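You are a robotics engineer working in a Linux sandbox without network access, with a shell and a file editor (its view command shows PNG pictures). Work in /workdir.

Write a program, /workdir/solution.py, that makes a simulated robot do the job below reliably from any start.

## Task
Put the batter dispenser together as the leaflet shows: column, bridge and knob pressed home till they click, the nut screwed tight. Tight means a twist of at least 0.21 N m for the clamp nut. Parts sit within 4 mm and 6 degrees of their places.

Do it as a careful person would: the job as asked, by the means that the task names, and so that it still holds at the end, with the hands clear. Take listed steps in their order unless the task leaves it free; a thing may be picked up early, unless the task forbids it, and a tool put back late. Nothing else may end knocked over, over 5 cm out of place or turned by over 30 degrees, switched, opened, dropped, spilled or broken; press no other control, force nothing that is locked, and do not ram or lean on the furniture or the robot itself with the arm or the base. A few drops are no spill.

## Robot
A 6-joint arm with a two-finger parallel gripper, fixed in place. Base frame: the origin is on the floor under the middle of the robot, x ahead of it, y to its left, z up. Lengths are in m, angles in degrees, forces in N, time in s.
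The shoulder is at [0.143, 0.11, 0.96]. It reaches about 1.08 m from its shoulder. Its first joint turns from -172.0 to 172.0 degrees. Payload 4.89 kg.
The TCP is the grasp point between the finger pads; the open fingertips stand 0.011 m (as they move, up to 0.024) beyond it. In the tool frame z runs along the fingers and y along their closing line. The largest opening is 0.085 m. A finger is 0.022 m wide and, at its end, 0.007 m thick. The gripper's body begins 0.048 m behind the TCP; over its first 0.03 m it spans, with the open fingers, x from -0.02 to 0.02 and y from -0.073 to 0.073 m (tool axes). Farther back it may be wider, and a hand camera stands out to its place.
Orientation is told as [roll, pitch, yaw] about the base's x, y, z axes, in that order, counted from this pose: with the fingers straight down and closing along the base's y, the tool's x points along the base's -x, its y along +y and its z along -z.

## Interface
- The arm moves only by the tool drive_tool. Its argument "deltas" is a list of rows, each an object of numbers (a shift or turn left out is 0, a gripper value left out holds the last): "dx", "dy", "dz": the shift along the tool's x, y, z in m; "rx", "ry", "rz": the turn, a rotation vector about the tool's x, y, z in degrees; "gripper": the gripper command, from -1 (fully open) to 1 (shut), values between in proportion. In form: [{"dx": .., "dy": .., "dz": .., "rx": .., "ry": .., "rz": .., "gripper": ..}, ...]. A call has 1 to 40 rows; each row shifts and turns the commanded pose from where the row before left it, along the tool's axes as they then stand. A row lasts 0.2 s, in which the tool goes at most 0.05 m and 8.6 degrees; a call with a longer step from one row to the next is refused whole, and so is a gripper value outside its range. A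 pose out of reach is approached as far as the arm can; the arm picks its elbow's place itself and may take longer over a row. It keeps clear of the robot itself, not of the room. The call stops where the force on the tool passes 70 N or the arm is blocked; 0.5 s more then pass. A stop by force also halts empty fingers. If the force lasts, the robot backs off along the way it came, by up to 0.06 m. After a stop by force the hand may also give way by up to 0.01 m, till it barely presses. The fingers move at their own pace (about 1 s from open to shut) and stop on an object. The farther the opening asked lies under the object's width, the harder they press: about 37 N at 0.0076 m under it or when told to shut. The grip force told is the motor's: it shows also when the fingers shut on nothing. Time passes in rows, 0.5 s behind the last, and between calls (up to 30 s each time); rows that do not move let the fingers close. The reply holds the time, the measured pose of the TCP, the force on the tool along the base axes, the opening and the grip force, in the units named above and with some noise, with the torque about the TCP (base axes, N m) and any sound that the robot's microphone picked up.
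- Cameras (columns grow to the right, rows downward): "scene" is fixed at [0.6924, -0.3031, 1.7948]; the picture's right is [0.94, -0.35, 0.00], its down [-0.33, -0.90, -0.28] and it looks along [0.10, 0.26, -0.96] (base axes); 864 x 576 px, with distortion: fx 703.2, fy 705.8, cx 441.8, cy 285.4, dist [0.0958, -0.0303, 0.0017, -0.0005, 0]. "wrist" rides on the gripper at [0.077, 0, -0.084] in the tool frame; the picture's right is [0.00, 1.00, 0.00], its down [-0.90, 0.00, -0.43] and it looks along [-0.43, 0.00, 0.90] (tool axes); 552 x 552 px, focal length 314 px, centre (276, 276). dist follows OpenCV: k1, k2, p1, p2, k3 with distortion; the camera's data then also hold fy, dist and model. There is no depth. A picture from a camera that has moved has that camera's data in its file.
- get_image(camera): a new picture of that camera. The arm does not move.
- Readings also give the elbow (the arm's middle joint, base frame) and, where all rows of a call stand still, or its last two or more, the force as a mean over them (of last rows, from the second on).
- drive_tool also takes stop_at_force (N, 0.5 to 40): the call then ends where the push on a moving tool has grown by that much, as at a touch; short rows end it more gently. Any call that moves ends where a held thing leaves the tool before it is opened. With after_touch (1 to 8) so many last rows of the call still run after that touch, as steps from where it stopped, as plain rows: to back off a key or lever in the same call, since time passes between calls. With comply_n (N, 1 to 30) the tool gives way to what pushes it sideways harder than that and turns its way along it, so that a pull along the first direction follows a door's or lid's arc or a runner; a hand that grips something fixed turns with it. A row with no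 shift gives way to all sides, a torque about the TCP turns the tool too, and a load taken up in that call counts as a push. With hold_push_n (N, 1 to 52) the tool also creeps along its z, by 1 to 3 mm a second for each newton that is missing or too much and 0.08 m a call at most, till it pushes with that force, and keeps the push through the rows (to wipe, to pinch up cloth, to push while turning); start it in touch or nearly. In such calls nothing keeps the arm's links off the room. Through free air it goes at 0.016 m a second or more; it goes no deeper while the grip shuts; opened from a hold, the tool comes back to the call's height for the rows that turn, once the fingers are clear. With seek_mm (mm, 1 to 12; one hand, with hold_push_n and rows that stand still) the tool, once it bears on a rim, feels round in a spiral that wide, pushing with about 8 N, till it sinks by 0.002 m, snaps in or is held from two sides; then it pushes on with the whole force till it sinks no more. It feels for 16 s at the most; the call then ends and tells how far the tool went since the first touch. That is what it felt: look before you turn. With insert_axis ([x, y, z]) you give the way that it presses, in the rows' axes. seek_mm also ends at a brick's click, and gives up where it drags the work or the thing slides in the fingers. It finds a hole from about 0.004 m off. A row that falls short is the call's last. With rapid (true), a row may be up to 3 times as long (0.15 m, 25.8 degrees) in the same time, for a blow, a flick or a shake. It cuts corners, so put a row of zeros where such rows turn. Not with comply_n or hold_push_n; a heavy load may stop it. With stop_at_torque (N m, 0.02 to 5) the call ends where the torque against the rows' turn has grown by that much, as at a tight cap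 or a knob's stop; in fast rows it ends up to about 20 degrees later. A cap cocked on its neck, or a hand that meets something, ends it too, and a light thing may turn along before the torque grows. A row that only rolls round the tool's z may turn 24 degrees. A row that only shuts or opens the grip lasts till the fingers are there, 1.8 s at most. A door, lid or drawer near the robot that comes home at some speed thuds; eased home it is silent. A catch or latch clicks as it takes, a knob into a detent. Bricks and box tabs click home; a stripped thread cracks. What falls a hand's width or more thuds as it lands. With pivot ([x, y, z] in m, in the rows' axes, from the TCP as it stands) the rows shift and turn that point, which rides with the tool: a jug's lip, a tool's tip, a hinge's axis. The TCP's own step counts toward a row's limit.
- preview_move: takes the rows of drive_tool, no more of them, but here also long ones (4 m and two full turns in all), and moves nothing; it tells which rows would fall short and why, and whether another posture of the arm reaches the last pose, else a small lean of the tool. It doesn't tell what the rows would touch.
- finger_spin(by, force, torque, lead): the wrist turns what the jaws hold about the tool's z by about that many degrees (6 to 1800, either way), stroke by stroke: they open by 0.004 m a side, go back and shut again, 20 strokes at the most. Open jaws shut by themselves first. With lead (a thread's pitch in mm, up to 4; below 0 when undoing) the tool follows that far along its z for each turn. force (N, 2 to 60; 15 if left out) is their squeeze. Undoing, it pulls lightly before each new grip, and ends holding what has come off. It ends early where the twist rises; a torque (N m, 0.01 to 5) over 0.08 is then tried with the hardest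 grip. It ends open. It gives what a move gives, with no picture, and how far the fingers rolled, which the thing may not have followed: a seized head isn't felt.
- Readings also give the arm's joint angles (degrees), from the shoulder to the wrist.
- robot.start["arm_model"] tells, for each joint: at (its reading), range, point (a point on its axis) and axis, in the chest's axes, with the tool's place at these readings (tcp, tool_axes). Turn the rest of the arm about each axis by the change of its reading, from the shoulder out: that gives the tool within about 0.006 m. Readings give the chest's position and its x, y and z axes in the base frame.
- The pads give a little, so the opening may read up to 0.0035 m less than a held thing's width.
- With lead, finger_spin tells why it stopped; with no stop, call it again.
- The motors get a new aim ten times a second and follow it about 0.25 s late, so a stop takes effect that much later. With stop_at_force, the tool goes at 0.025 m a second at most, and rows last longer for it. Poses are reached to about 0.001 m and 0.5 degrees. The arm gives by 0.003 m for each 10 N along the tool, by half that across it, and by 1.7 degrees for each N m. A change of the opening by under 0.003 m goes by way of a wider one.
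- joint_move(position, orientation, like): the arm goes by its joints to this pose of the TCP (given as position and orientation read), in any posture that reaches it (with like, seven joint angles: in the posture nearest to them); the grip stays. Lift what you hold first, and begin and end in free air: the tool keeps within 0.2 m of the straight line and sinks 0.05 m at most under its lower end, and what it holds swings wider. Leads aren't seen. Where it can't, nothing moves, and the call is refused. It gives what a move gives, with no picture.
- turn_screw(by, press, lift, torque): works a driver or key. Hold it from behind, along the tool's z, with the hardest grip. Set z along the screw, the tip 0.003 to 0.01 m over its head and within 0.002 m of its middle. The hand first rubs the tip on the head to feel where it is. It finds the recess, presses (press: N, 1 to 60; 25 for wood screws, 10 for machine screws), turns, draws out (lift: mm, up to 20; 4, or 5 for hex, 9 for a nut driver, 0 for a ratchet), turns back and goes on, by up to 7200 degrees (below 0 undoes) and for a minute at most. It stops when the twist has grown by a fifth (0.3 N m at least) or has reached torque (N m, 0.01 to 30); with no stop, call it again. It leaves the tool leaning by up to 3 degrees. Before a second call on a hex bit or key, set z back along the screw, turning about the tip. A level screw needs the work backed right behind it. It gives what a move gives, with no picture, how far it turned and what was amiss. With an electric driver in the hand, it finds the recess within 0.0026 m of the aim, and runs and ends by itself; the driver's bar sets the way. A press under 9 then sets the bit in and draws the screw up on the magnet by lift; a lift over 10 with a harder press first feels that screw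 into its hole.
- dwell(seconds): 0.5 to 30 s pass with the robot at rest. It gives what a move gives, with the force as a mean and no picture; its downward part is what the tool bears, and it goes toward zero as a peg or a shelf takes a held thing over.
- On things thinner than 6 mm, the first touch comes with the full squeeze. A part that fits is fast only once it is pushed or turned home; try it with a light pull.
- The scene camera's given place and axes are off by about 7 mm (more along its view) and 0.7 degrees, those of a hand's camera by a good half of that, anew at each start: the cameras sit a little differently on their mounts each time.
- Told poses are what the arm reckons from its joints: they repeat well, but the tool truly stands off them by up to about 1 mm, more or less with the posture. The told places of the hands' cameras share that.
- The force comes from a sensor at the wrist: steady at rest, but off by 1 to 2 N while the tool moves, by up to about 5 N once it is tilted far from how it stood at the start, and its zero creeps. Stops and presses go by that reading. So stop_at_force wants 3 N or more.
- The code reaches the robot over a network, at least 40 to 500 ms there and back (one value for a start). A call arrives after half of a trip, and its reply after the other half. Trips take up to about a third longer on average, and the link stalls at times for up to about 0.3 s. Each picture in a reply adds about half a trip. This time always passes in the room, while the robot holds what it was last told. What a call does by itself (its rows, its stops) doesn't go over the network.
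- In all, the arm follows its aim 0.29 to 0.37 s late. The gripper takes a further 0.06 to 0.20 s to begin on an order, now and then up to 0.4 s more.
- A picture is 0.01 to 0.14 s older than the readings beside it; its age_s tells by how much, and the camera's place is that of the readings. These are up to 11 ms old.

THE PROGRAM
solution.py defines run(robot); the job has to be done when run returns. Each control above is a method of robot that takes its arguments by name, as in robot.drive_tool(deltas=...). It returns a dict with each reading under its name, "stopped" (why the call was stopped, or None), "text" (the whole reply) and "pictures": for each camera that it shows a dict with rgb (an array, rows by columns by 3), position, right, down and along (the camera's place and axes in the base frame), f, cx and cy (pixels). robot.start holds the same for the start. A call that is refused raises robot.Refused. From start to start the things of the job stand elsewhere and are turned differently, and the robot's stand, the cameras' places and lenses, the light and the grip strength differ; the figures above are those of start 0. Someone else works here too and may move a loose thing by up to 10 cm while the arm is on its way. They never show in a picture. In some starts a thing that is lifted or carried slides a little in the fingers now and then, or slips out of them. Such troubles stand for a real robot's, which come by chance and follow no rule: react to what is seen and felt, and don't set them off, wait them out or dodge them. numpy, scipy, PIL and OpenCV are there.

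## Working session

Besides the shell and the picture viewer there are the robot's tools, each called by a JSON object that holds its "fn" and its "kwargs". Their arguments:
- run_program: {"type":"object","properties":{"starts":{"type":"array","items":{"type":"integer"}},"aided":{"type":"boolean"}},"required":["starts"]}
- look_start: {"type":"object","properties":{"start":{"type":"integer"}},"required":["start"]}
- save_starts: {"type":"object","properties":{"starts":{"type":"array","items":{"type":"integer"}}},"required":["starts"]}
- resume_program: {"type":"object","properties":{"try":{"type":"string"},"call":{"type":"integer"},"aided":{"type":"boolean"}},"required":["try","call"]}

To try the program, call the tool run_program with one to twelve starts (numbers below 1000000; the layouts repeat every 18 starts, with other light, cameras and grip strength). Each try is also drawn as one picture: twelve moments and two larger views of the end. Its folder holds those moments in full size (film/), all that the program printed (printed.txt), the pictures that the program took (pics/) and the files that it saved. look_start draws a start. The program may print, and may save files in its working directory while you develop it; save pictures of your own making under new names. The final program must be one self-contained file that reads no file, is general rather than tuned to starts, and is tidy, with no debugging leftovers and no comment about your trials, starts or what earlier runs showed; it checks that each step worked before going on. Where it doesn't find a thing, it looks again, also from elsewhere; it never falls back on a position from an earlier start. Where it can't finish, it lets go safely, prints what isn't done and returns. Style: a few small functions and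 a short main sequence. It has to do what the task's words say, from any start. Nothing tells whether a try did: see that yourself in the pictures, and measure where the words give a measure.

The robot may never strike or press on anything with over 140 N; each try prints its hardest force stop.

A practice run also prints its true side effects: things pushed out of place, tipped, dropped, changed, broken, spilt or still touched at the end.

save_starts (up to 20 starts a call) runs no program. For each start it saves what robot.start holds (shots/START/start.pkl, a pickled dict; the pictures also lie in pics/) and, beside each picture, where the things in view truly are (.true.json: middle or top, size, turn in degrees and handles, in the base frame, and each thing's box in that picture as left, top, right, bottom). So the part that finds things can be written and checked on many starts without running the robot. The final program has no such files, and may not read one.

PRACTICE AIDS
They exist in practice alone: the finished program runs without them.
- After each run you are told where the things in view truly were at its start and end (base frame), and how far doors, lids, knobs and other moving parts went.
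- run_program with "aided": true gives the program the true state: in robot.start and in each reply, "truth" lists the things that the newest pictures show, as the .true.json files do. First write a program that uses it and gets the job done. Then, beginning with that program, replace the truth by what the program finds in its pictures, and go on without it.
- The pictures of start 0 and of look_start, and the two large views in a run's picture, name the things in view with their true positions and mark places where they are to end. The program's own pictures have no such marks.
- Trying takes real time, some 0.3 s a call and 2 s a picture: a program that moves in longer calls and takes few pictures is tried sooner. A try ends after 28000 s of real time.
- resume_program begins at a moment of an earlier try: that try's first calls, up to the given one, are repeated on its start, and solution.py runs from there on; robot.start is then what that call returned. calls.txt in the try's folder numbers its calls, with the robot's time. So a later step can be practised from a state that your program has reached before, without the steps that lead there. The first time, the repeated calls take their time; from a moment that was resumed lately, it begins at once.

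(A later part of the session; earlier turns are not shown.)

```bash
cd /workdir && wc -l dev/src/* && cat dev/build.py
```

```text
  136 dev/src/a_geometry.py
   89 dev/src/b_parts.py
  199 dev/src/c_vision.py
  158 dev/src/d_arm.py
  197 dev/src/e_find.py
  117 dev/src/f_plan.py
  285 dev/src/g_job.py
   97 dev/src/z_dev.py
 1278 total
import glob, sys, re
final = 'final' in sys.argv
src = ''.join(open(f).read() for f in sorted(glob.glob('/workdir/dev/src/*.py')) if not (final and 'z_dev' in f))
if final: src = ''.join(l for l in src.splitlines(True) if not l.rstrip().endswith('# DEV')).rstrip() + '\n'
open('/workdir/dev/lib.py' if 'lib' in sys.argv else '/workdir/solution.py', 'w').write(src)
print(len(src.splitlines()), 'lines')
```

```bash
cd /workdir && cat dev/src/a_geometry.py dev/src/b_parts.py
```

```text
"""Puts the batter dispenser together. Lengths are in mm, angles in degrees, forces in N."""
from collections import namedtuple
from contextlib import suppress
from copy import copy
from functools import lru_cache
from itertools import combinations, pairwise, product

import cv2
import numpy as np
from numpy.linalg import inv, norm
from scipy.optimize import least_squares
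from scipy.spatial.transform import Rotation


# ---------------------------------------------------------------- frames and shapes

def pose(x=0, y=0, z=0, rx=0, ry=0, rz=0):
    """The frame that is shifted by x, y, z and turned by the rotation vector rx, ry, rz."""
    frame = np.eye(4)
    frame[:3, :3] = cv2.Rodrigues(np.radians([rx, ry, rz]))[0]
    frame[:3, 3] = x, y, z
    return frame


def numbers(frame):
    """The six numbers from which pose() makes this frame."""
    return np.r_[frame[:3, 3], Rotation.from_matrix(frame[:3, :3]).as_rotvec(degrees=True)]


def apart(a, b):
    """The shift and the turn between two frames."""
    change = numbers(inv(a) @ b)
    return norm(change[:3]), norm(change[3:])


def put(frame, points):
    return points @ frame[:3, :3].T + frame[:3, 3]


def unit(vectors):
    return vectors / np.maximum(norm(vectors, axis=-1, keepdims=True), 1e-9)


def line(a, b):
    """Samples along a straight edge: each row is a point and the way along the edge to the end of its share."""
    count = int(np.clip(norm(b - a) / 3, 2, 16))
    share = (np.arange(count)[:, None] + 0.5) / count
    return np.c_[a + share * (b - a), np.tile((b - a) / count / 2, (count, 1))]


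def beyond(*excesses):
    """The signed distance to a body, from the distances past each of its bounds."""
    return np.sqrt(sum(np.maximum(e, 0) ** 2 for e in excesses)) + np.minimum(np.max(excesses, axis=0), 0)


class Block:
    def __init__(self, length, width, low, high, x=0, y=0):
        self.centre = np.array([x, y, (low + high) / 2])
        self.half = np.array([length, width, high - low]) / 2

    def distance(self, points, open_top=False):
        x, y, z = (points - self.centre).T
        return beyond(abs(x) - self.half[0], abs(y) - self.half[1], (-z if open_top else abs(z)) - self.half[2])

    def corners(self):
        return self.centre + self.half * np.array(list(product((-1, 1), repeat=3)))

    def edges(self):
        return [line(a, b) for a, b in combinations(self.corners(), 2) if np.count_nonzero(a != b) == 1]

    def flanks(self, eye):
        return []


class Cone:
    def __init__(self, foot, head, low, high, x=0, y=0):
        self.centre = np.array([x, y, (low + high) / 2])
        self.half = np.array([max(foot, head), max(foot, head), high - low]) / 2
        self.radius, self.slope = (foot + head) / 4, (head - foot) / 2 / (high - low)

    def rim(self, angle, side):
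        z = side * self.half[2]
        radius = self.radius + self.slope * z
        return self.centre + np.stack([radius * np.cos(angle), radius * np.sin(angle), z + 0 * angle], axis=-1)

    def distance(self, points, open_top=False):
        x, y, z = (points - self.centre).T
        radius = self.radius + self.slope * np.clip(z, -self.half[2], self.half[2])
        return beyond((np.hypot(x, y) - radius) / np.hypot(1, self.slope), (-z if open_top else abs(z)) - self.half[2])

    def edges(self):
        angle, step = np.linspace(0, 2 * np.pi, int(np.clip(self.radius * 2.5, 14, 48)), endpoint=False, retstep=True)
        return [np.c_[self.rim(angle, side), (self.rim(angle + step, side) - self.rim(angle - step, side)) / 4] for side in (-1, 1)]

    def flanks(self, eye):
        """The two lines where the round side turns away from the eye."""
        x, y, z = eye - self.centre
        share = (self.radius + self.slope * z) / max(np.hypot(x, y), 1e-6)
        angles = [np.arctan2(y, x) + side * np.arccos(share) for side in (-1, 1) if abs(share) < 1]
        return [line(self.rim(angle, -1), self.rim(angle, 1)) for angle in angles]


class Shape:
    """Solids, less hollows that are open to the top."""

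    def __init__(self, *solids, hollows=()):
        self.solids, self.hollows = solids, tuple(hollows)
        self.low = np.min([s.centre - s.half for s in solids], axis=0)
        self.high = np.max([s.centre + s.half for s in solids], axis=0)
        self.middle = (self.low + self.high) / 2
        edges = np.vstack([edge for body in solids + self.hollows for edge in body.edges()])
        along = unit(edges[:, 3:])
        across = unit(np.cross(along, np.where(abs(along[:, 2:]) < 0.5, [0, 0, 1], [1, 0, 0])))
        around = [np.cos(a) * across + np.sin(a) * np.cross(along, across) for a in np.radians(range(5, 360, 10))]
        filled = sum(self.distance(edges[:, :3] + 0.3 * way) < 0 for way in around)
        self.creases = edges[(filled % 36 != 0) & (abs(filled - 18) > 3)]

    def distance(self, points):
        inside = np.min([solid.distance(points) for solid in self.solids], axis=0)
        return np.max([inside] + [-hollow.distance(points, True) for hollow in self.hollows], axis=0)

    def outline(self, eye):
        return np.vstack([self.creases] + [flank for solid in self.solids for flank in solid.flanks(eye)])


def distances(things, points, limit):
    """How far each point is from the nearest of the things (pairs of shape and frame), up to the limit."""
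    found = np.full(len(points), float(limit))
    for shape, frame in things:
        local = put(inv(frame), points)
        near = ((local > shape.low - limit) & (local < shape.high + limit)).all(axis=1)
        if near.any():
            found[near] = np.minimum(found[near], shape.distance(local[near]))
    return found


# ---------------------------------------------------------------- the parts, each with its foot at z = 0

SHAPES = {
    # The bench comes with the leaflets at its back, other work on its left and the two walls.
    "bench": Shape(Block(3000, 2000, -40, 0), Block(3000, 200, 0, 280, y=480), Block(700, 250, 0, 45, -665, 255),
                   Block(200, 2000, 0, 2000, 532), Block(3000, 200, 0, 2000, y=680)),
    "base": Shape(Block(190, 110, 0, 20), Block(40, 40, 20, 42, -65),
                  hollows=[Block(20.6, 20.6, 6, 42, -65), Block(82, 58, 14, 20, 30)]),
    "board": Shape(Block(480, 160, 0, 8), Block(36, 36, 8, 28, -214, 40), Block(32, 32, 8, 30, -156, 40),
                   Block(7.5, 55, 8, 18, -195, -43.5), Block(7.5, 55, 8, 18, -135, -43.5),
                   Block(7, 50, 8, 18, -10, -44), Block(7, 50, 8, 18, 30, -44), Cone(10, 10, 8, 22, 100, -47),
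                   hollows=[Block(22, 22, 8, 28, -214, 40), Cone(14, 14, 8, 30, -156, 40)]),
    "pan": Shape(Block(80, 56, 0, 18), hollows=[Block(75, 51, 4, 18)]),
    "grate": Shape(Block(71, 4, 0, 26, 0, -22), Block(71, 4, 0, 26, 0, 22), Block(71, 48, 22, 26)),
    "column": Shape(Block(20, 20, 0, 130), Block(14, 14, 130, 153), Cone(8, 8, 153, 170)),
    "arm": Shape(Block(147, 60, 0, 12), Block(32, 32, 12, 24, -53.5),
                 hollows=[Cone(50.5, 50.5, 0, 12, 41.5), Block(15, 15, 0, 24, -53.5)]),
    "nut": Shape(Cone(19, 19, 0, 4.5), Cone(27.6, 26.6, 4.5, 16), hollows=[Cone(8.4, 8.4, 0, 16)]),
    "hopper": Shape(Cone(48, 48, 0, 22), Cone(56, 90, 22, 65), Cone(90, 90, 65, 107),
                    Block(30, 11, 87, 93, 59), Cone(12, 12, 45, 90, 71),
                    hollows=[Cone(16, 16, 0, 24), Cone(50, 84, 24, 65), Cone(84, 84, 65, 107)]),
    "rod": Shape(Cone(12, 12, 0, 138), Cone(12, 9, 138, 140), Cone(24, 24, 18, 22), Cone(22, 22, 55, 58)),
    "spring": Shape(Cone(18.4, 18.4, 0, 36), hollows=[Cone(14, 14, 0, 36)]),
    "bridge": Shape(Block(98, 26, 8, 19), Block(6, 20, 0, 8, -37), Block(6, 20, 0, 8, 37),
                    hollows=[Cone(13.5, 13.5, 8, 17), Cone(13.5, 17, 17, 19)]),
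    "knob": Shape(Cone(23, 23, 0, 8), Cone(23, 30, 8, 13), Cone(30, 30, 13, 25), Cone(30, 19, 25, 29), Cone(19, 6, 29, 30)),
}
BOWL, HANDLE = Shape(*SHAPES["hopper"].solids[:3]), Shape(*SHAPES["hopper"].solids[3:])

# seat: its place in the base's frame; guide: the part that it goes into or over; entry: how far it has to come down
# there; symmetry: the turn that leaves it as it was; width, band: the size and the heights of what the fingers take
# hold of; grips: where they may do so, closing along y; home: its own place on the draining board, if it has one.
Part = namedtuple("Part", "seat guide entry symmetry width band grips home")
ACROSS = [pose(rz=turn) for turn in (0, 180)]
SQUARE = [pose(rz=turn) for turn in range(0, 360, 90)]
ROUND = [pose(rz=turn) for turn in range(0, 360, 15)]
RIM = [pose(rz=turn) @ pose(y=43.5) @ side for turn in range(-45, 226, 15) for side in ACROSS]
PARTS = {
    "pan": Part(pose(30, 0, 14), "base", 6, 180, 56, (8, 18), ACROSS, pose(-70, 40, 8)),
    "grate": Part(pose(30, 0, 18), "pan", 14, 180, 48, (16.5, 26), ACROSS, pose(40, 40, 8)),
    "column": Part(pose(-65, 0, 6), "base", 36, 90, 20, (104, 130), SQUARE + [pose(z=-44) @ g for g in SQUARE], pose(-214, 40, 8)),
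    "arm": Part(pose(-11.5, 0, 136), "column", 40, 360, 32, (14, 24), [pose(-53.5) @ g for g in ACROSS], None),
    "nut": Part(pose(-65, 0, 167.8), "column", 8, 15, 28, (3.5, 16), ROUND, None),
    "hopper": Part(pose(30, 0, 126), "arm", 50, 360, 5, (81, 107), RIM, pose(155, 33, 8)),
    "rod": Part(pose(30, 0, 132), "hopper", 101, 15, 12, (104, 140), ROUND + [pose(z=-42) @ g for g in ROUND], pose(-156, 40, 12)),
    "spring": Part(pose(30, 0, 193), "rod", 79, 15, 19, (14, 36), ROUND, None),
    "bridge": Part(pose(30, 0, 225), "rod", 39, 180, 26, (9, 19), ACROSS, pose(10, -44, 10)),
    "knob": Part(pose(30, 0, 260), "rod", 12, 15, 30, (9, 25), ROUND, None),
}
CLICKING = ("column", "bridge", "knob")
NUT_SEAT = pose(-65, 0, 160)

# Where a guiding part meets the next one, and how a part may lie after a fall.
MOUTHS = {"pan": (0, 0, 18), "column": (0, 0, 160), "arm": (41.5, 0, 12), "hopper": (0, 0, 24), "rod": (0, 0, 140)}
SIDE, OVER = pose(ry=90), pose(ry=180)
FALLEN = {"pan": [OVER], "grate": [OVER], "column": [SIDE], "nut": [SIDE, OVER], "rod": [pose(ry=93)], "spring": [SIDE],
          "bridge": [OVER], "knob": [SIDE, OVER]}


def fingertip(opening):
    """How far the fingertips stand beyond the TCP."""
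    return min(24.6, np.sqrt(57.15 ** 2 - (opening / 2 - 5) ** 2) - 32.1)


def fingers(opening):
    """The blocks of the fingers and their links, in the tool's frame."""
    tip, inner = fingertip(opening), opening / 2
    return [Block(38, 138, -104, -48)] + [block for side in (-1, 1) for block in (
        Block(22, 7, tip - 38, tip, y=side * (inner + 3.5)),
        Block(16, 13, tip - 42, tip - 5, y=side * (inner + 6.5)),
        Block(36, 31, -50, tip - 42, y=side * (inner + 15.5)),
        Block(16, 24, -50, -34, y=side * min(inner + 40, 60)))]


@lru_cache(maxsize=None)
def hand(opening):
    """The whole gripper with its camera, in the tool's frame."""
    return Shape(Block(24, 36, -120, -83, -43), Block(58, 26, -122, -84, 67), Cone(76, 76, -170, -102), *fingers(opening))


@lru_cache(maxsize=None)
def skin(shape):
    """Points spread over the surface of a shape."""
    grids = [np.meshgrid(*(np.linspace(c - h, c + h, int(h / 3.5) + 2) for c, h in zip(solid.centre, solid.half)))
             for solid in shape.solids]
    points = np.vstack([np.reshape(grid, (3, -1)).T for grid in grids] + [shape.creases[:, :3]])
    return points[abs(shape.distance(points)) < 1]
```

```bash
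cd /workdir && cat dev/src/c_vision.py dev/src/d_arm.py
```

```text
# ---------------------------------------------------------------- seeing

GREY, RED, MINT = ((-0.2, -0.25), (0.2, 0.25)), ((0.22, -0.3), (3, 0.5)), ((-2, -0.4), (-0.1, 0.3))
TINTS = {"base": MINT, "arm": RED, "knob": RED}
RAY = np.r_[np.arange(1, 60, 2.0), np.arange(62, 260, 4.0)]


class View:
    """One picture, with the place of its camera."""

    def __init__(self, picture, tool=None, opening=None):
        self.tool, self.opening = tool, opening
        self.frame = pose(*np.multiply(picture["position"], 1000))
        self.frame[:3, :3] = Rotation.from_matrix(np.c_[picture["right"], picture["down"], picture["along"]]).as_matrix()
        self.lens = np.array([[picture["f"], 0, picture["cx"]], [0, picture.get("fy", picture["f"]), picture["cy"]], [0, 0, 1]])
        rgb = cv2.undistort(picture["rgb"], self.lens, np.asarray(picture["dist"])) if "dist" in picture else picture["rgb"]
        self.image = cv2.GaussianBlur(rgb.astype(np.float32), (0, 0), 0.7)
        hues = np.log((self.image[..., ::2] + 5) / (self.image[..., 1:2] + 5))
        self.hues = hues - np.median(hues[self.image[..., 1] > self.image[..., 1].mean()], axis=0)
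        across, down = (cv2.Sobel(self.image, -1, *order, scale=1 / 8) for order in ((1, 0), (0, 1)))
        slope = across + 1j * down
        strength = (abs(slope) ** 2).sum(axis=2)
        self.grain = np.sqrt(np.median(strength))
        # Squaring doubles the angle, so that an edge counts alike whichever of its sides is the brighter.
        self.field = ((slope ** 2).sum(axis=2) / (strength + (3 * self.grain + 2) ** 2)).astype(np.complex64)
        self.shift(pose())

    def shift(self, correction):
        """Correct the camera's place, and mark the pixels that the fingers leave clear."""
        self.frame = self.frame @ correction
        clear = np.pad(np.ones(np.subtract(self.field.shape, 8), np.uint8), 4)
        for block in fingers(self.opening) if self.tool is not None else ():
            pixels = self.project(self.tool, block.corners())
            cv2.fillConvexPoly(clear, cv2.convexHull(np.c_[pixels.real, pixels.imag].astype(np.int32)), 0)
        self.clear = cv2.erode(clear, np.ones((5, 5))) > 0

    def without(self, things):
        """This view, less the edges that the things account for."""
        clear = self.clear.astype(np.uint8)
        for shape, frame in things:
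            edges = self.visible(shape, frame, [])
            ends = np.stack([self.project(frame, edges[:, :3] + side * edges[:, 3:]) for side in (-1, 1)], axis=1)
            cv2.polylines(clear, np.rint(np.stack([ends.real, ends.imag], axis=2)).astype(np.int32), False, 0, 3)
        view = copy(self)
        view.clear = clear > 0
        return view

    def project(self, frames, points):
        """The pixels (column + 1j * row) at which the points of one or many frames show."""
        matrix = (self.lens @ inv(self.frame)[:3] @ frames).astype(points.dtype)
        seen = matrix[..., :3] @ points.T + matrix[..., 3:]
        return (seen[..., 0, :] + 1j * seen[..., 1, :]) / np.maximum(seen[..., 2, :], 1)

    def normals(self, frames, edges):
        """The pixels of edge samples, and the directions across the edges there."""
        pixels = self.project(frames, edges[:, :3])
        along = self.project(frames, edges[:, :3] + edges[:, 3:]) - pixels
        return pixels, 1j * along / (abs(along) + 1e-6)

    def index(self, pixels):
        """The rows and columns of the pixels; those outside the picture fall on its border."""
        rows, columns = self.field.shape
        return np.clip(pixels.imag + 0.5, 0, rows - 1).astype(int), np.clip(pixels.real + 0.5, 0, columns - 1).astype(int)

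    def tinted(self, points, tint):
        """Which of the points show with red and blue, each against green, within the tint's bounds."""
        at = self.index(self.project(np.eye(4), points))
        return self.clear[at] & ((self.hues[at] > tint[0]) & (self.hues[at] < tint[1])).all(axis=1)

    def visible(self, shape, frame, others, anywhere=False):
        """The samples of a shape's edges that this picture can show; or, anywhere, all that face the camera."""
        edges = shape.outline(put(inv(frame), self.frame[:3, 3]))
        edges = edges[self.clear[self.index(self.project(frame, edges[:, :3]))] | anywhere]
        points = put(frame, edges[:, :3])
        sight = self.frame[:3, 3] - points
        reach = np.minimum(RAY, norm(sight, axis=1, keepdims=True) - 35)
        rays = points[:, None] + reach[..., None] * unit(sight)[:, None]
        depth = distances([(shape, frame), *others], rays.reshape(-1, 3), 0)
        return edges[depth.reshape(len(edges), len(RAY)).min(axis=1) > -0.12]

    def agreement(self, frames, edges):
        """For each frame and sample, how well an edge in the picture runs along it: 1 at best, nan if it doesn't show."""
        pixels, across = self.normals(frames, edges.astype(np.float32))
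        at = self.index(pixels)
        return np.where(self.clear[at], (self.field[at] * across.conj() ** 2).real, np.nan)

    def snap(self, frame, edges, reach):
        """For each sample, the offset to the likeliest edge in the picture within reach; nan where there is none."""
        pixels, across = self.normals(frame, edges)
        steps = np.arange(-reach - 1, reach + 1.1, 0.5)
        profile = 0
        for aside in (-1.2j, 0, 1.2j):
            grid = (pixels[:, None] + (steps + aside) * across[:, None]).astype(np.complex64)
            profile = profile + cv2.remap(self.image, grid.real, grid.imag, cv2.INTER_CUBIC, borderMode=cv2.BORDER_REPLICATE) / 3
        slope = norm(profile[:, 2:] - profile[:, :-2], axis=2)
        left, middle, right = slope[:, :-2], slope[:, 1:-1], slope[:, 2:]
        peak = (middle >= left) & (middle > right) & (middle > 2.5 * self.grain + 1)
        offsets = steps[2:-2] + 0.25 * (left - right) / np.minimum(left - 2 * middle + right, -1e-6)
        best = (peak * np.sqrt(middle) * np.exp(-0.7 * (steps[2:-2] / reach) ** 2)).argmax(axis=1)
        return np.where(peak.any(axis=1), offsets[np.arange(len(best)), best], np.nan)

    def likeness(self, shape, frame, others):
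        """The shape, with the edges that this picture shows on it in place of its own."""
        rows, columns = np.nonzero(self.clear & (abs(self.field) > 0.4))
        pixels = columns + 1j * rows
        ends = pixels + 1j * np.exp(0.5j * np.angle(self.field[rows, columns]))
        camera = inv(frame) @ self.frame
        ways, aside = (unit(np.c_[p.real, p.imag, np.ones(len(p))] @ inv(self.lens).T) @ camera[:3, :3].T for p in (pixels, ends))
        depth = np.zeros((len(pixels), 1))
        for _ in range(50):
            gap = distances([(shape, pose())], camera[:3, 3] + depth * ways, 15) - 0.5
            depth += gap[:, None]
        edges = np.c_[camera[:3, 3] + depth * ways, depth * (aside - ways)][gap < 0.2]
        edges = edges[abs(self.snap(frame, edges, 1)) < 0.5]
        marked = copy(shape)
        marked.outline = lambda eye: edges[::len(edges) // 500 + 1]
        edges = self.visible(marked, frame, others)
        return marked


def fit(shape, frame, views, others, slack, reaches=(4, 3, 2), pivot=None, mount_slack=(0,) * 6):
    """Move a shape till its edges lie on those in the pictures. slack tells how far it may be off in each of the six
    numbers about the pivot, mount_slack the same for the camera on its mount. Gives its frame and the camera's shift."""
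    pivot = frame if pivot is None else pivot
    placed = inv(pivot) @ frame
    sizes = np.r_[slack, mount_slack].astype(float)
    free = np.diag(sizes)[:, sizes > 0]
    state = np.zeros(free.shape[1])

    def seen_by(view, values):
        change = free @ values
        return view.frame @ inv(view.frame @ pose(*change[6:])) @ pivot @ pose(*change[:6]) @ placed

    def misfit(values):
        return np.concatenate([((view.project(seen_by(view, values), points) - pixels) * across.conj()).real
                               for view, points, pixels, across in marks] + [0.7 * values])

    samples = [(view, view.visible(shape, frame, others)) for view in views]
    for reach in reaches:
        marks = []
        for view, edges in (pair for pair in samples if len(pair[1])):
            pixels, across = view.normals(seen_by(view, state), edges)
            offsets = view.snap(seen_by(view, state), edges, reach)
            found = np.isfinite(offsets)
            marks.append((view, edges[found, :3], (pixels + offsets * across)[found], across[found]))
        for _ in range(4):
            error = misfit(state)
            weight = 1 / (1 + (error * 5 / reach) ** 2)
            weight[-len(state):] = 1
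            slopes = np.array([(misfit(state + 1e-3 * step) - error) / 1e-3 for step in np.eye(len(state))])
            state = state - np.linalg.solve(slopes * weight @ slopes.T, slopes @ (weight * error))
    change = free @ state
    return pivot @ pose(*change[:6]) @ placed, pose(*change[6:])


def support(shape, frame, views, others):
    """The share of a shape's visible edges that the pictures bear out."""
    hits = total = 0
    for view in views:
        edges = view.visible(shape, frame, others)
        if len(edges):
            hits += np.count_nonzero((abs(view.snap(frame, edges, 1.5)) < 1.2) & (view.agreement(frame, edges) > 0.1))
            total += len(edges)
    return hits / (total + 10)


def likeliest(shape, frames, views, others):
    """Of many frames that lie near each other, the one that agrees best with the pictures, after its score."""
    middles = (frames @ np.r_[shape.middle, 1])[:, :3]
    typical = frames[norm(middles - middles.mean(axis=0), axis=1).argmin()]
    showing = [view for view in views if view.clear[view.index(view.project(pose(), middles))].any()] or views[:1]
    samples = [(view, view.visible(shape, typical, others, anywhere=True)) for view in showing]
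    for every in (5, 1):
        marks = np.hstack([view.agreement(frames, edges[::every]) for view, edges in samples])
        scores = np.nansum(marks, axis=1) / (np.isfinite(marks).sum(axis=1) + 40 / every)
        frames = frames[np.argsort(-scores)[:len(frames) // 15 + 30]]
    return scores.max(), frames[0]


def spread(frame, spots):
    """Copies of a frame, moved to each of the spots."""
    frames = np.tile(frame, (len(spots), 1, 1))
    frames[:, :3, 3] = spots
    return frames


def grid(xs, ys, zs=(0,)):
    return np.stack(np.meshgrid(xs, ys, zs), axis=-1).reshape(-1, 3).astype(float)


def sweep(name, rests, spots, views):
    """The likeliest frames of a thing that lies in one of the given ways on one of the spots, best first."""
    spots = spots[np.any([view.tinted(spots + (0, 0, 12), TINTS.get(name, GREY)) for view in views], axis=0)]
    tiles = np.floor(spots[:, :2] / 70) @ (1, 1000)
    found = [likeliest(SHAPES[name], spread(rest, spots[tiles == tile] + rest[:3, 3]), views, [])
             for tile in np.unique(tiles) for rest in rests]
    return [frame for _, frame in sorted(found, key=lambda pair: -pair[0])]


# ---------------------------------------------------------------- moving

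SHOULDER = np.array([60, 0, 960])
UPPER_ARM, FOREARM, WRIST_ASIDE, WRIST_BACK, TOOL_LENGTH, LINK_RADIUS = 425, 392, 134, 100, 242, 46
STRETCH, ROLL = 806, 166
DOWN = pose(ry=180)
Posture = namedtuple("Posture", "stretch bearing roll links")


class Failure(Exception):
    """The job can't be finished."""


class Trouble(Failure):
    """A step did not go as it should; it may be tried again."""


def posture(tool):
    """How the arm stands for a pose of the tool: shoulder to wrist, first and last joint, and points along its links."""
    axis = tool[:3, 2]
    wrist = tool[:3, 3] - TOOL_LENGTH * axis - SHOULDER
    bearing = np.arctan2(wrist[1], wrist[0]) - np.arcsin(min(1, WRIST_ASIDE / norm(wrist[:2])))
    side = np.array([-np.sin(bearing), np.cos(bearing), 0])
    knuckle = wrist + WRIST_BACK * unit(np.cross(side, axis))
    end = knuckle - WRIST_ASIDE * side
    along = min(UPPER_ARM, (UPPER_ARM ** 2 - FOREARM ** 2 + end @ end) / (2 * norm(end)))
    elbow = along * unit(end) + np.sqrt(UPPER_ARM ** 2 - along ** 2) * np.cross(unit(end), side)
    joints = [wrist + 100 * axis, wrist - 20 * axis, wrist, knuckle, knuckle + 20 * side, end - 20 * side, end, elbow]
    links = SHOULDER + np.vstack([np.linspace(a, b, int(norm(b - a) / 25) + 2) for a, b in pairwise(joints)])
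    return Posture(norm(end), np.degrees(bearing), np.degrees(np.arctan2(*side @ tool[:3, :2])), links)


def clearance(tool, points, things, limit=30):
    """The gap between the things and the arm with the given points on its tool; far below 0 if it can't get there."""
    stands = posture(tool)
    if stands.stretch > STRETCH + 1 or abs(stands.roll) > ROLL + 6:
        return -100
    return min(distances(things, put(tool, points), limit).min(),
               distances(things, stands.links, limit + LINK_RADIUS).min() - LINK_RADIUS)


def drawn_in(tool):
    """The pose, moved toward the robot as far as is needed to reach it."""
    while (excess := posture(tool).stretch - STRETCH) > 0.5:
        tool = pose(*unit(SHOULDER[:2] - tool[:2, 3]) * excess) @ tool
    return tool


def coordinates(tool):
    """Position, tilt and turn of the tool, counted so that the last joint stays in range between any two poses."""
    stands = posture(tool)
    _, _, z, w = Rotation.from_matrix((tool @ DOWN)[:3, :3]).as_quat()
    about = stands.bearing - stands.roll
    turn = about + (2 * np.degrees(np.arctan2(z, w)) - about + 180) % 360 - 180
    return np.r_[numbers(tool @ DOWN @ pose(rz=-turn))[:5], turn]


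def leg(start, goal, step):
    """The poses along a straight way, one for each row."""
    a, b = coordinates(start), coordinates(goal)
    count = int(max(norm((b - a)[:3]) / step, (norm((b - a)[3:5]) + abs(b - a)[5]) / 7.5)) + 1
    return [pose(*c[:5]) @ pose(rz=c[5]) @ DOWN for c in np.linspace(a, b, count + 1)[1:]]


def route(start, goal, points, things):
    """The lowest way up, across and down that keeps clear of the things."""
    options = []
    at_start, at_goal = (min(clearance(end, points, things), 6) for end in (start, goal))
    for inward, height in product((0, 90), np.arange(min(start[2, 3], goal[2, 3]), 1300, 30)):
        corners = [drawn_in(pose(*unit(SHOULDER[:2] - end[:2, 3]) * inward, max(0, height - end[2, 3])) @ end) for end in (start, goal)]
        legs = [[drawn_in(f) for f in leg(a, b, 30)] for a, b in pairwise([start, *corners, goal])]
        up, across, down = (min(clearance(f, points, things) for f in frames) for frames in legs)
        gap = min(30 + 4 * (up - at_start), across, 30 + 4 * (down - at_goal))
        options.append((gap - len(options) / 10, [f for frames in legs for f in frames + frames[-1:]]))
        if gap >= 28:
            break
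    gap, frames = max(options, key=lambda option: option[0])
    if gap < 6:
        raise Trouble("there is no clear way")
    return frames


class Arm:
    """The robot, with what it knows of the things around it: their places, which are built on, which may have fallen
    over, the spots that a close look showed to be empty, and how the held part sits and shows in the fingers."""

    def __init__(self, robot):
        self.robot = robot
        self.places = {}
        self.built = ["base"]
        self.upset, self.empty = set(), []
        self.held, self.in_hand, self.likeness = None, None, None
        self.mount = pose()
        self.clicks = self.knocks = 0
        self.read(robot.start)

    def read(self, reply):
        self.reply = reply
        self.tool = pose(*np.multiply(reply["position"], 1000))
        self.tool[:3, :3] = Rotation.from_euler("xyz", reply["orientation"], degrees=True).as_matrix() @ DOWN[:3, :3]
        self.opening = round(1000 * reply["opening"])
        heard = str(reply.get("heard", ""))
        self.clicks += heard.count("snap") - heard.count("pop")
        dev_reply(self)  # DEV

    def things(self, *left_out):
        return [(SHAPES[name], frame) for name, frame in self.places.items() if name not in (self.held, *left_out)]

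    def send(self, rows, **options):
        """Run the rows; tells why they were stopped, if they were."""
        for first in range(0, len(rows), 40):
            self.read(self.robot.drive_tool(deltas=rows[first:first + 40], **options))
            if self.held and (self.opening < PARTS[self.held].width - 3.5 or "left the tool" in str(self.reply["stopped"])):
                name, self.held = self.held, None
                self.places[name] = self.tool @ self.in_hand
                self.upset.add(name)
                raise Trouble(f"the {name} slipped out of the fingers")
            if self.reply["stopped"]:
                break
        return self.reply["stopped"]

    def follow(self, frames, rest=0, **options):
        steps = [numbers(inv(a) @ b) / (1000, 1000, 1000, 1, 1, 1) for a, b in pairwise([self.tool, *frames])]
        rows = [dict(zip(("dx", "dy", "dz", "rx", "ry", "rz"), step.tolist())) for step in steps]
        return self.send(rows + [{}] * rest, **options)

    def move(self, goal, step=12, rest=0, **options):
        return self.follow(leg(self.tool, goal, step), rest, **options)

    def travel(self, goal):
        points = skin(hand(self.opening))
        if self.held:
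            points = np.vstack([points, put(self.in_hand, skin(SHAPES[self.held]))])
        if self.follow(route(self.tool, goal, points, self.things()), rest=2):
            self.knocks += 1
            raise (Trouble if self.knocks < 2 else Failure)("the arm was stopped on its way")

    def grip(self, opening):
        self.send([{"gripper": 1 - 2 * min(opening, 85) / 85}])

    def look(self, tool=None):
        if tool is not None:
            self.travel(tool)
        view = View(self.robot.get_image(camera="wrist")["pictures"]["wrist"], self.tool, self.opening)
        view.shift(self.mount)
        return view

    def look_at(self, point, distance, turns=(0,), lean=0):
        """Point the fingers at the spot, leaning by at least so much, and take a picture at each turn of the last joint."""
        outward = pose(*point, rz=np.degrees(np.arctan2(*(point - SHOULDER)[1::-1])))
        for farther, more in product((0, 50, 100, 150), range(0, 56, 5)):
            tools = [outward @ pose(ry=-lean - more) @ pose(z=distance + farther, rz=turn) @ DOWN for turn in turns]
            if all(clearance(tool, skin(hand(self.opening)), self.things()) >= 28 for tool in tools):
                backward = apart(self.tool, tools[-1])[1] < apart(self.tool, tools[0])[1]
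                return [self.look(tool) for tool in (tools[::-1] if backward else tools)]
        raise Trouble("there is no place to look from")
```

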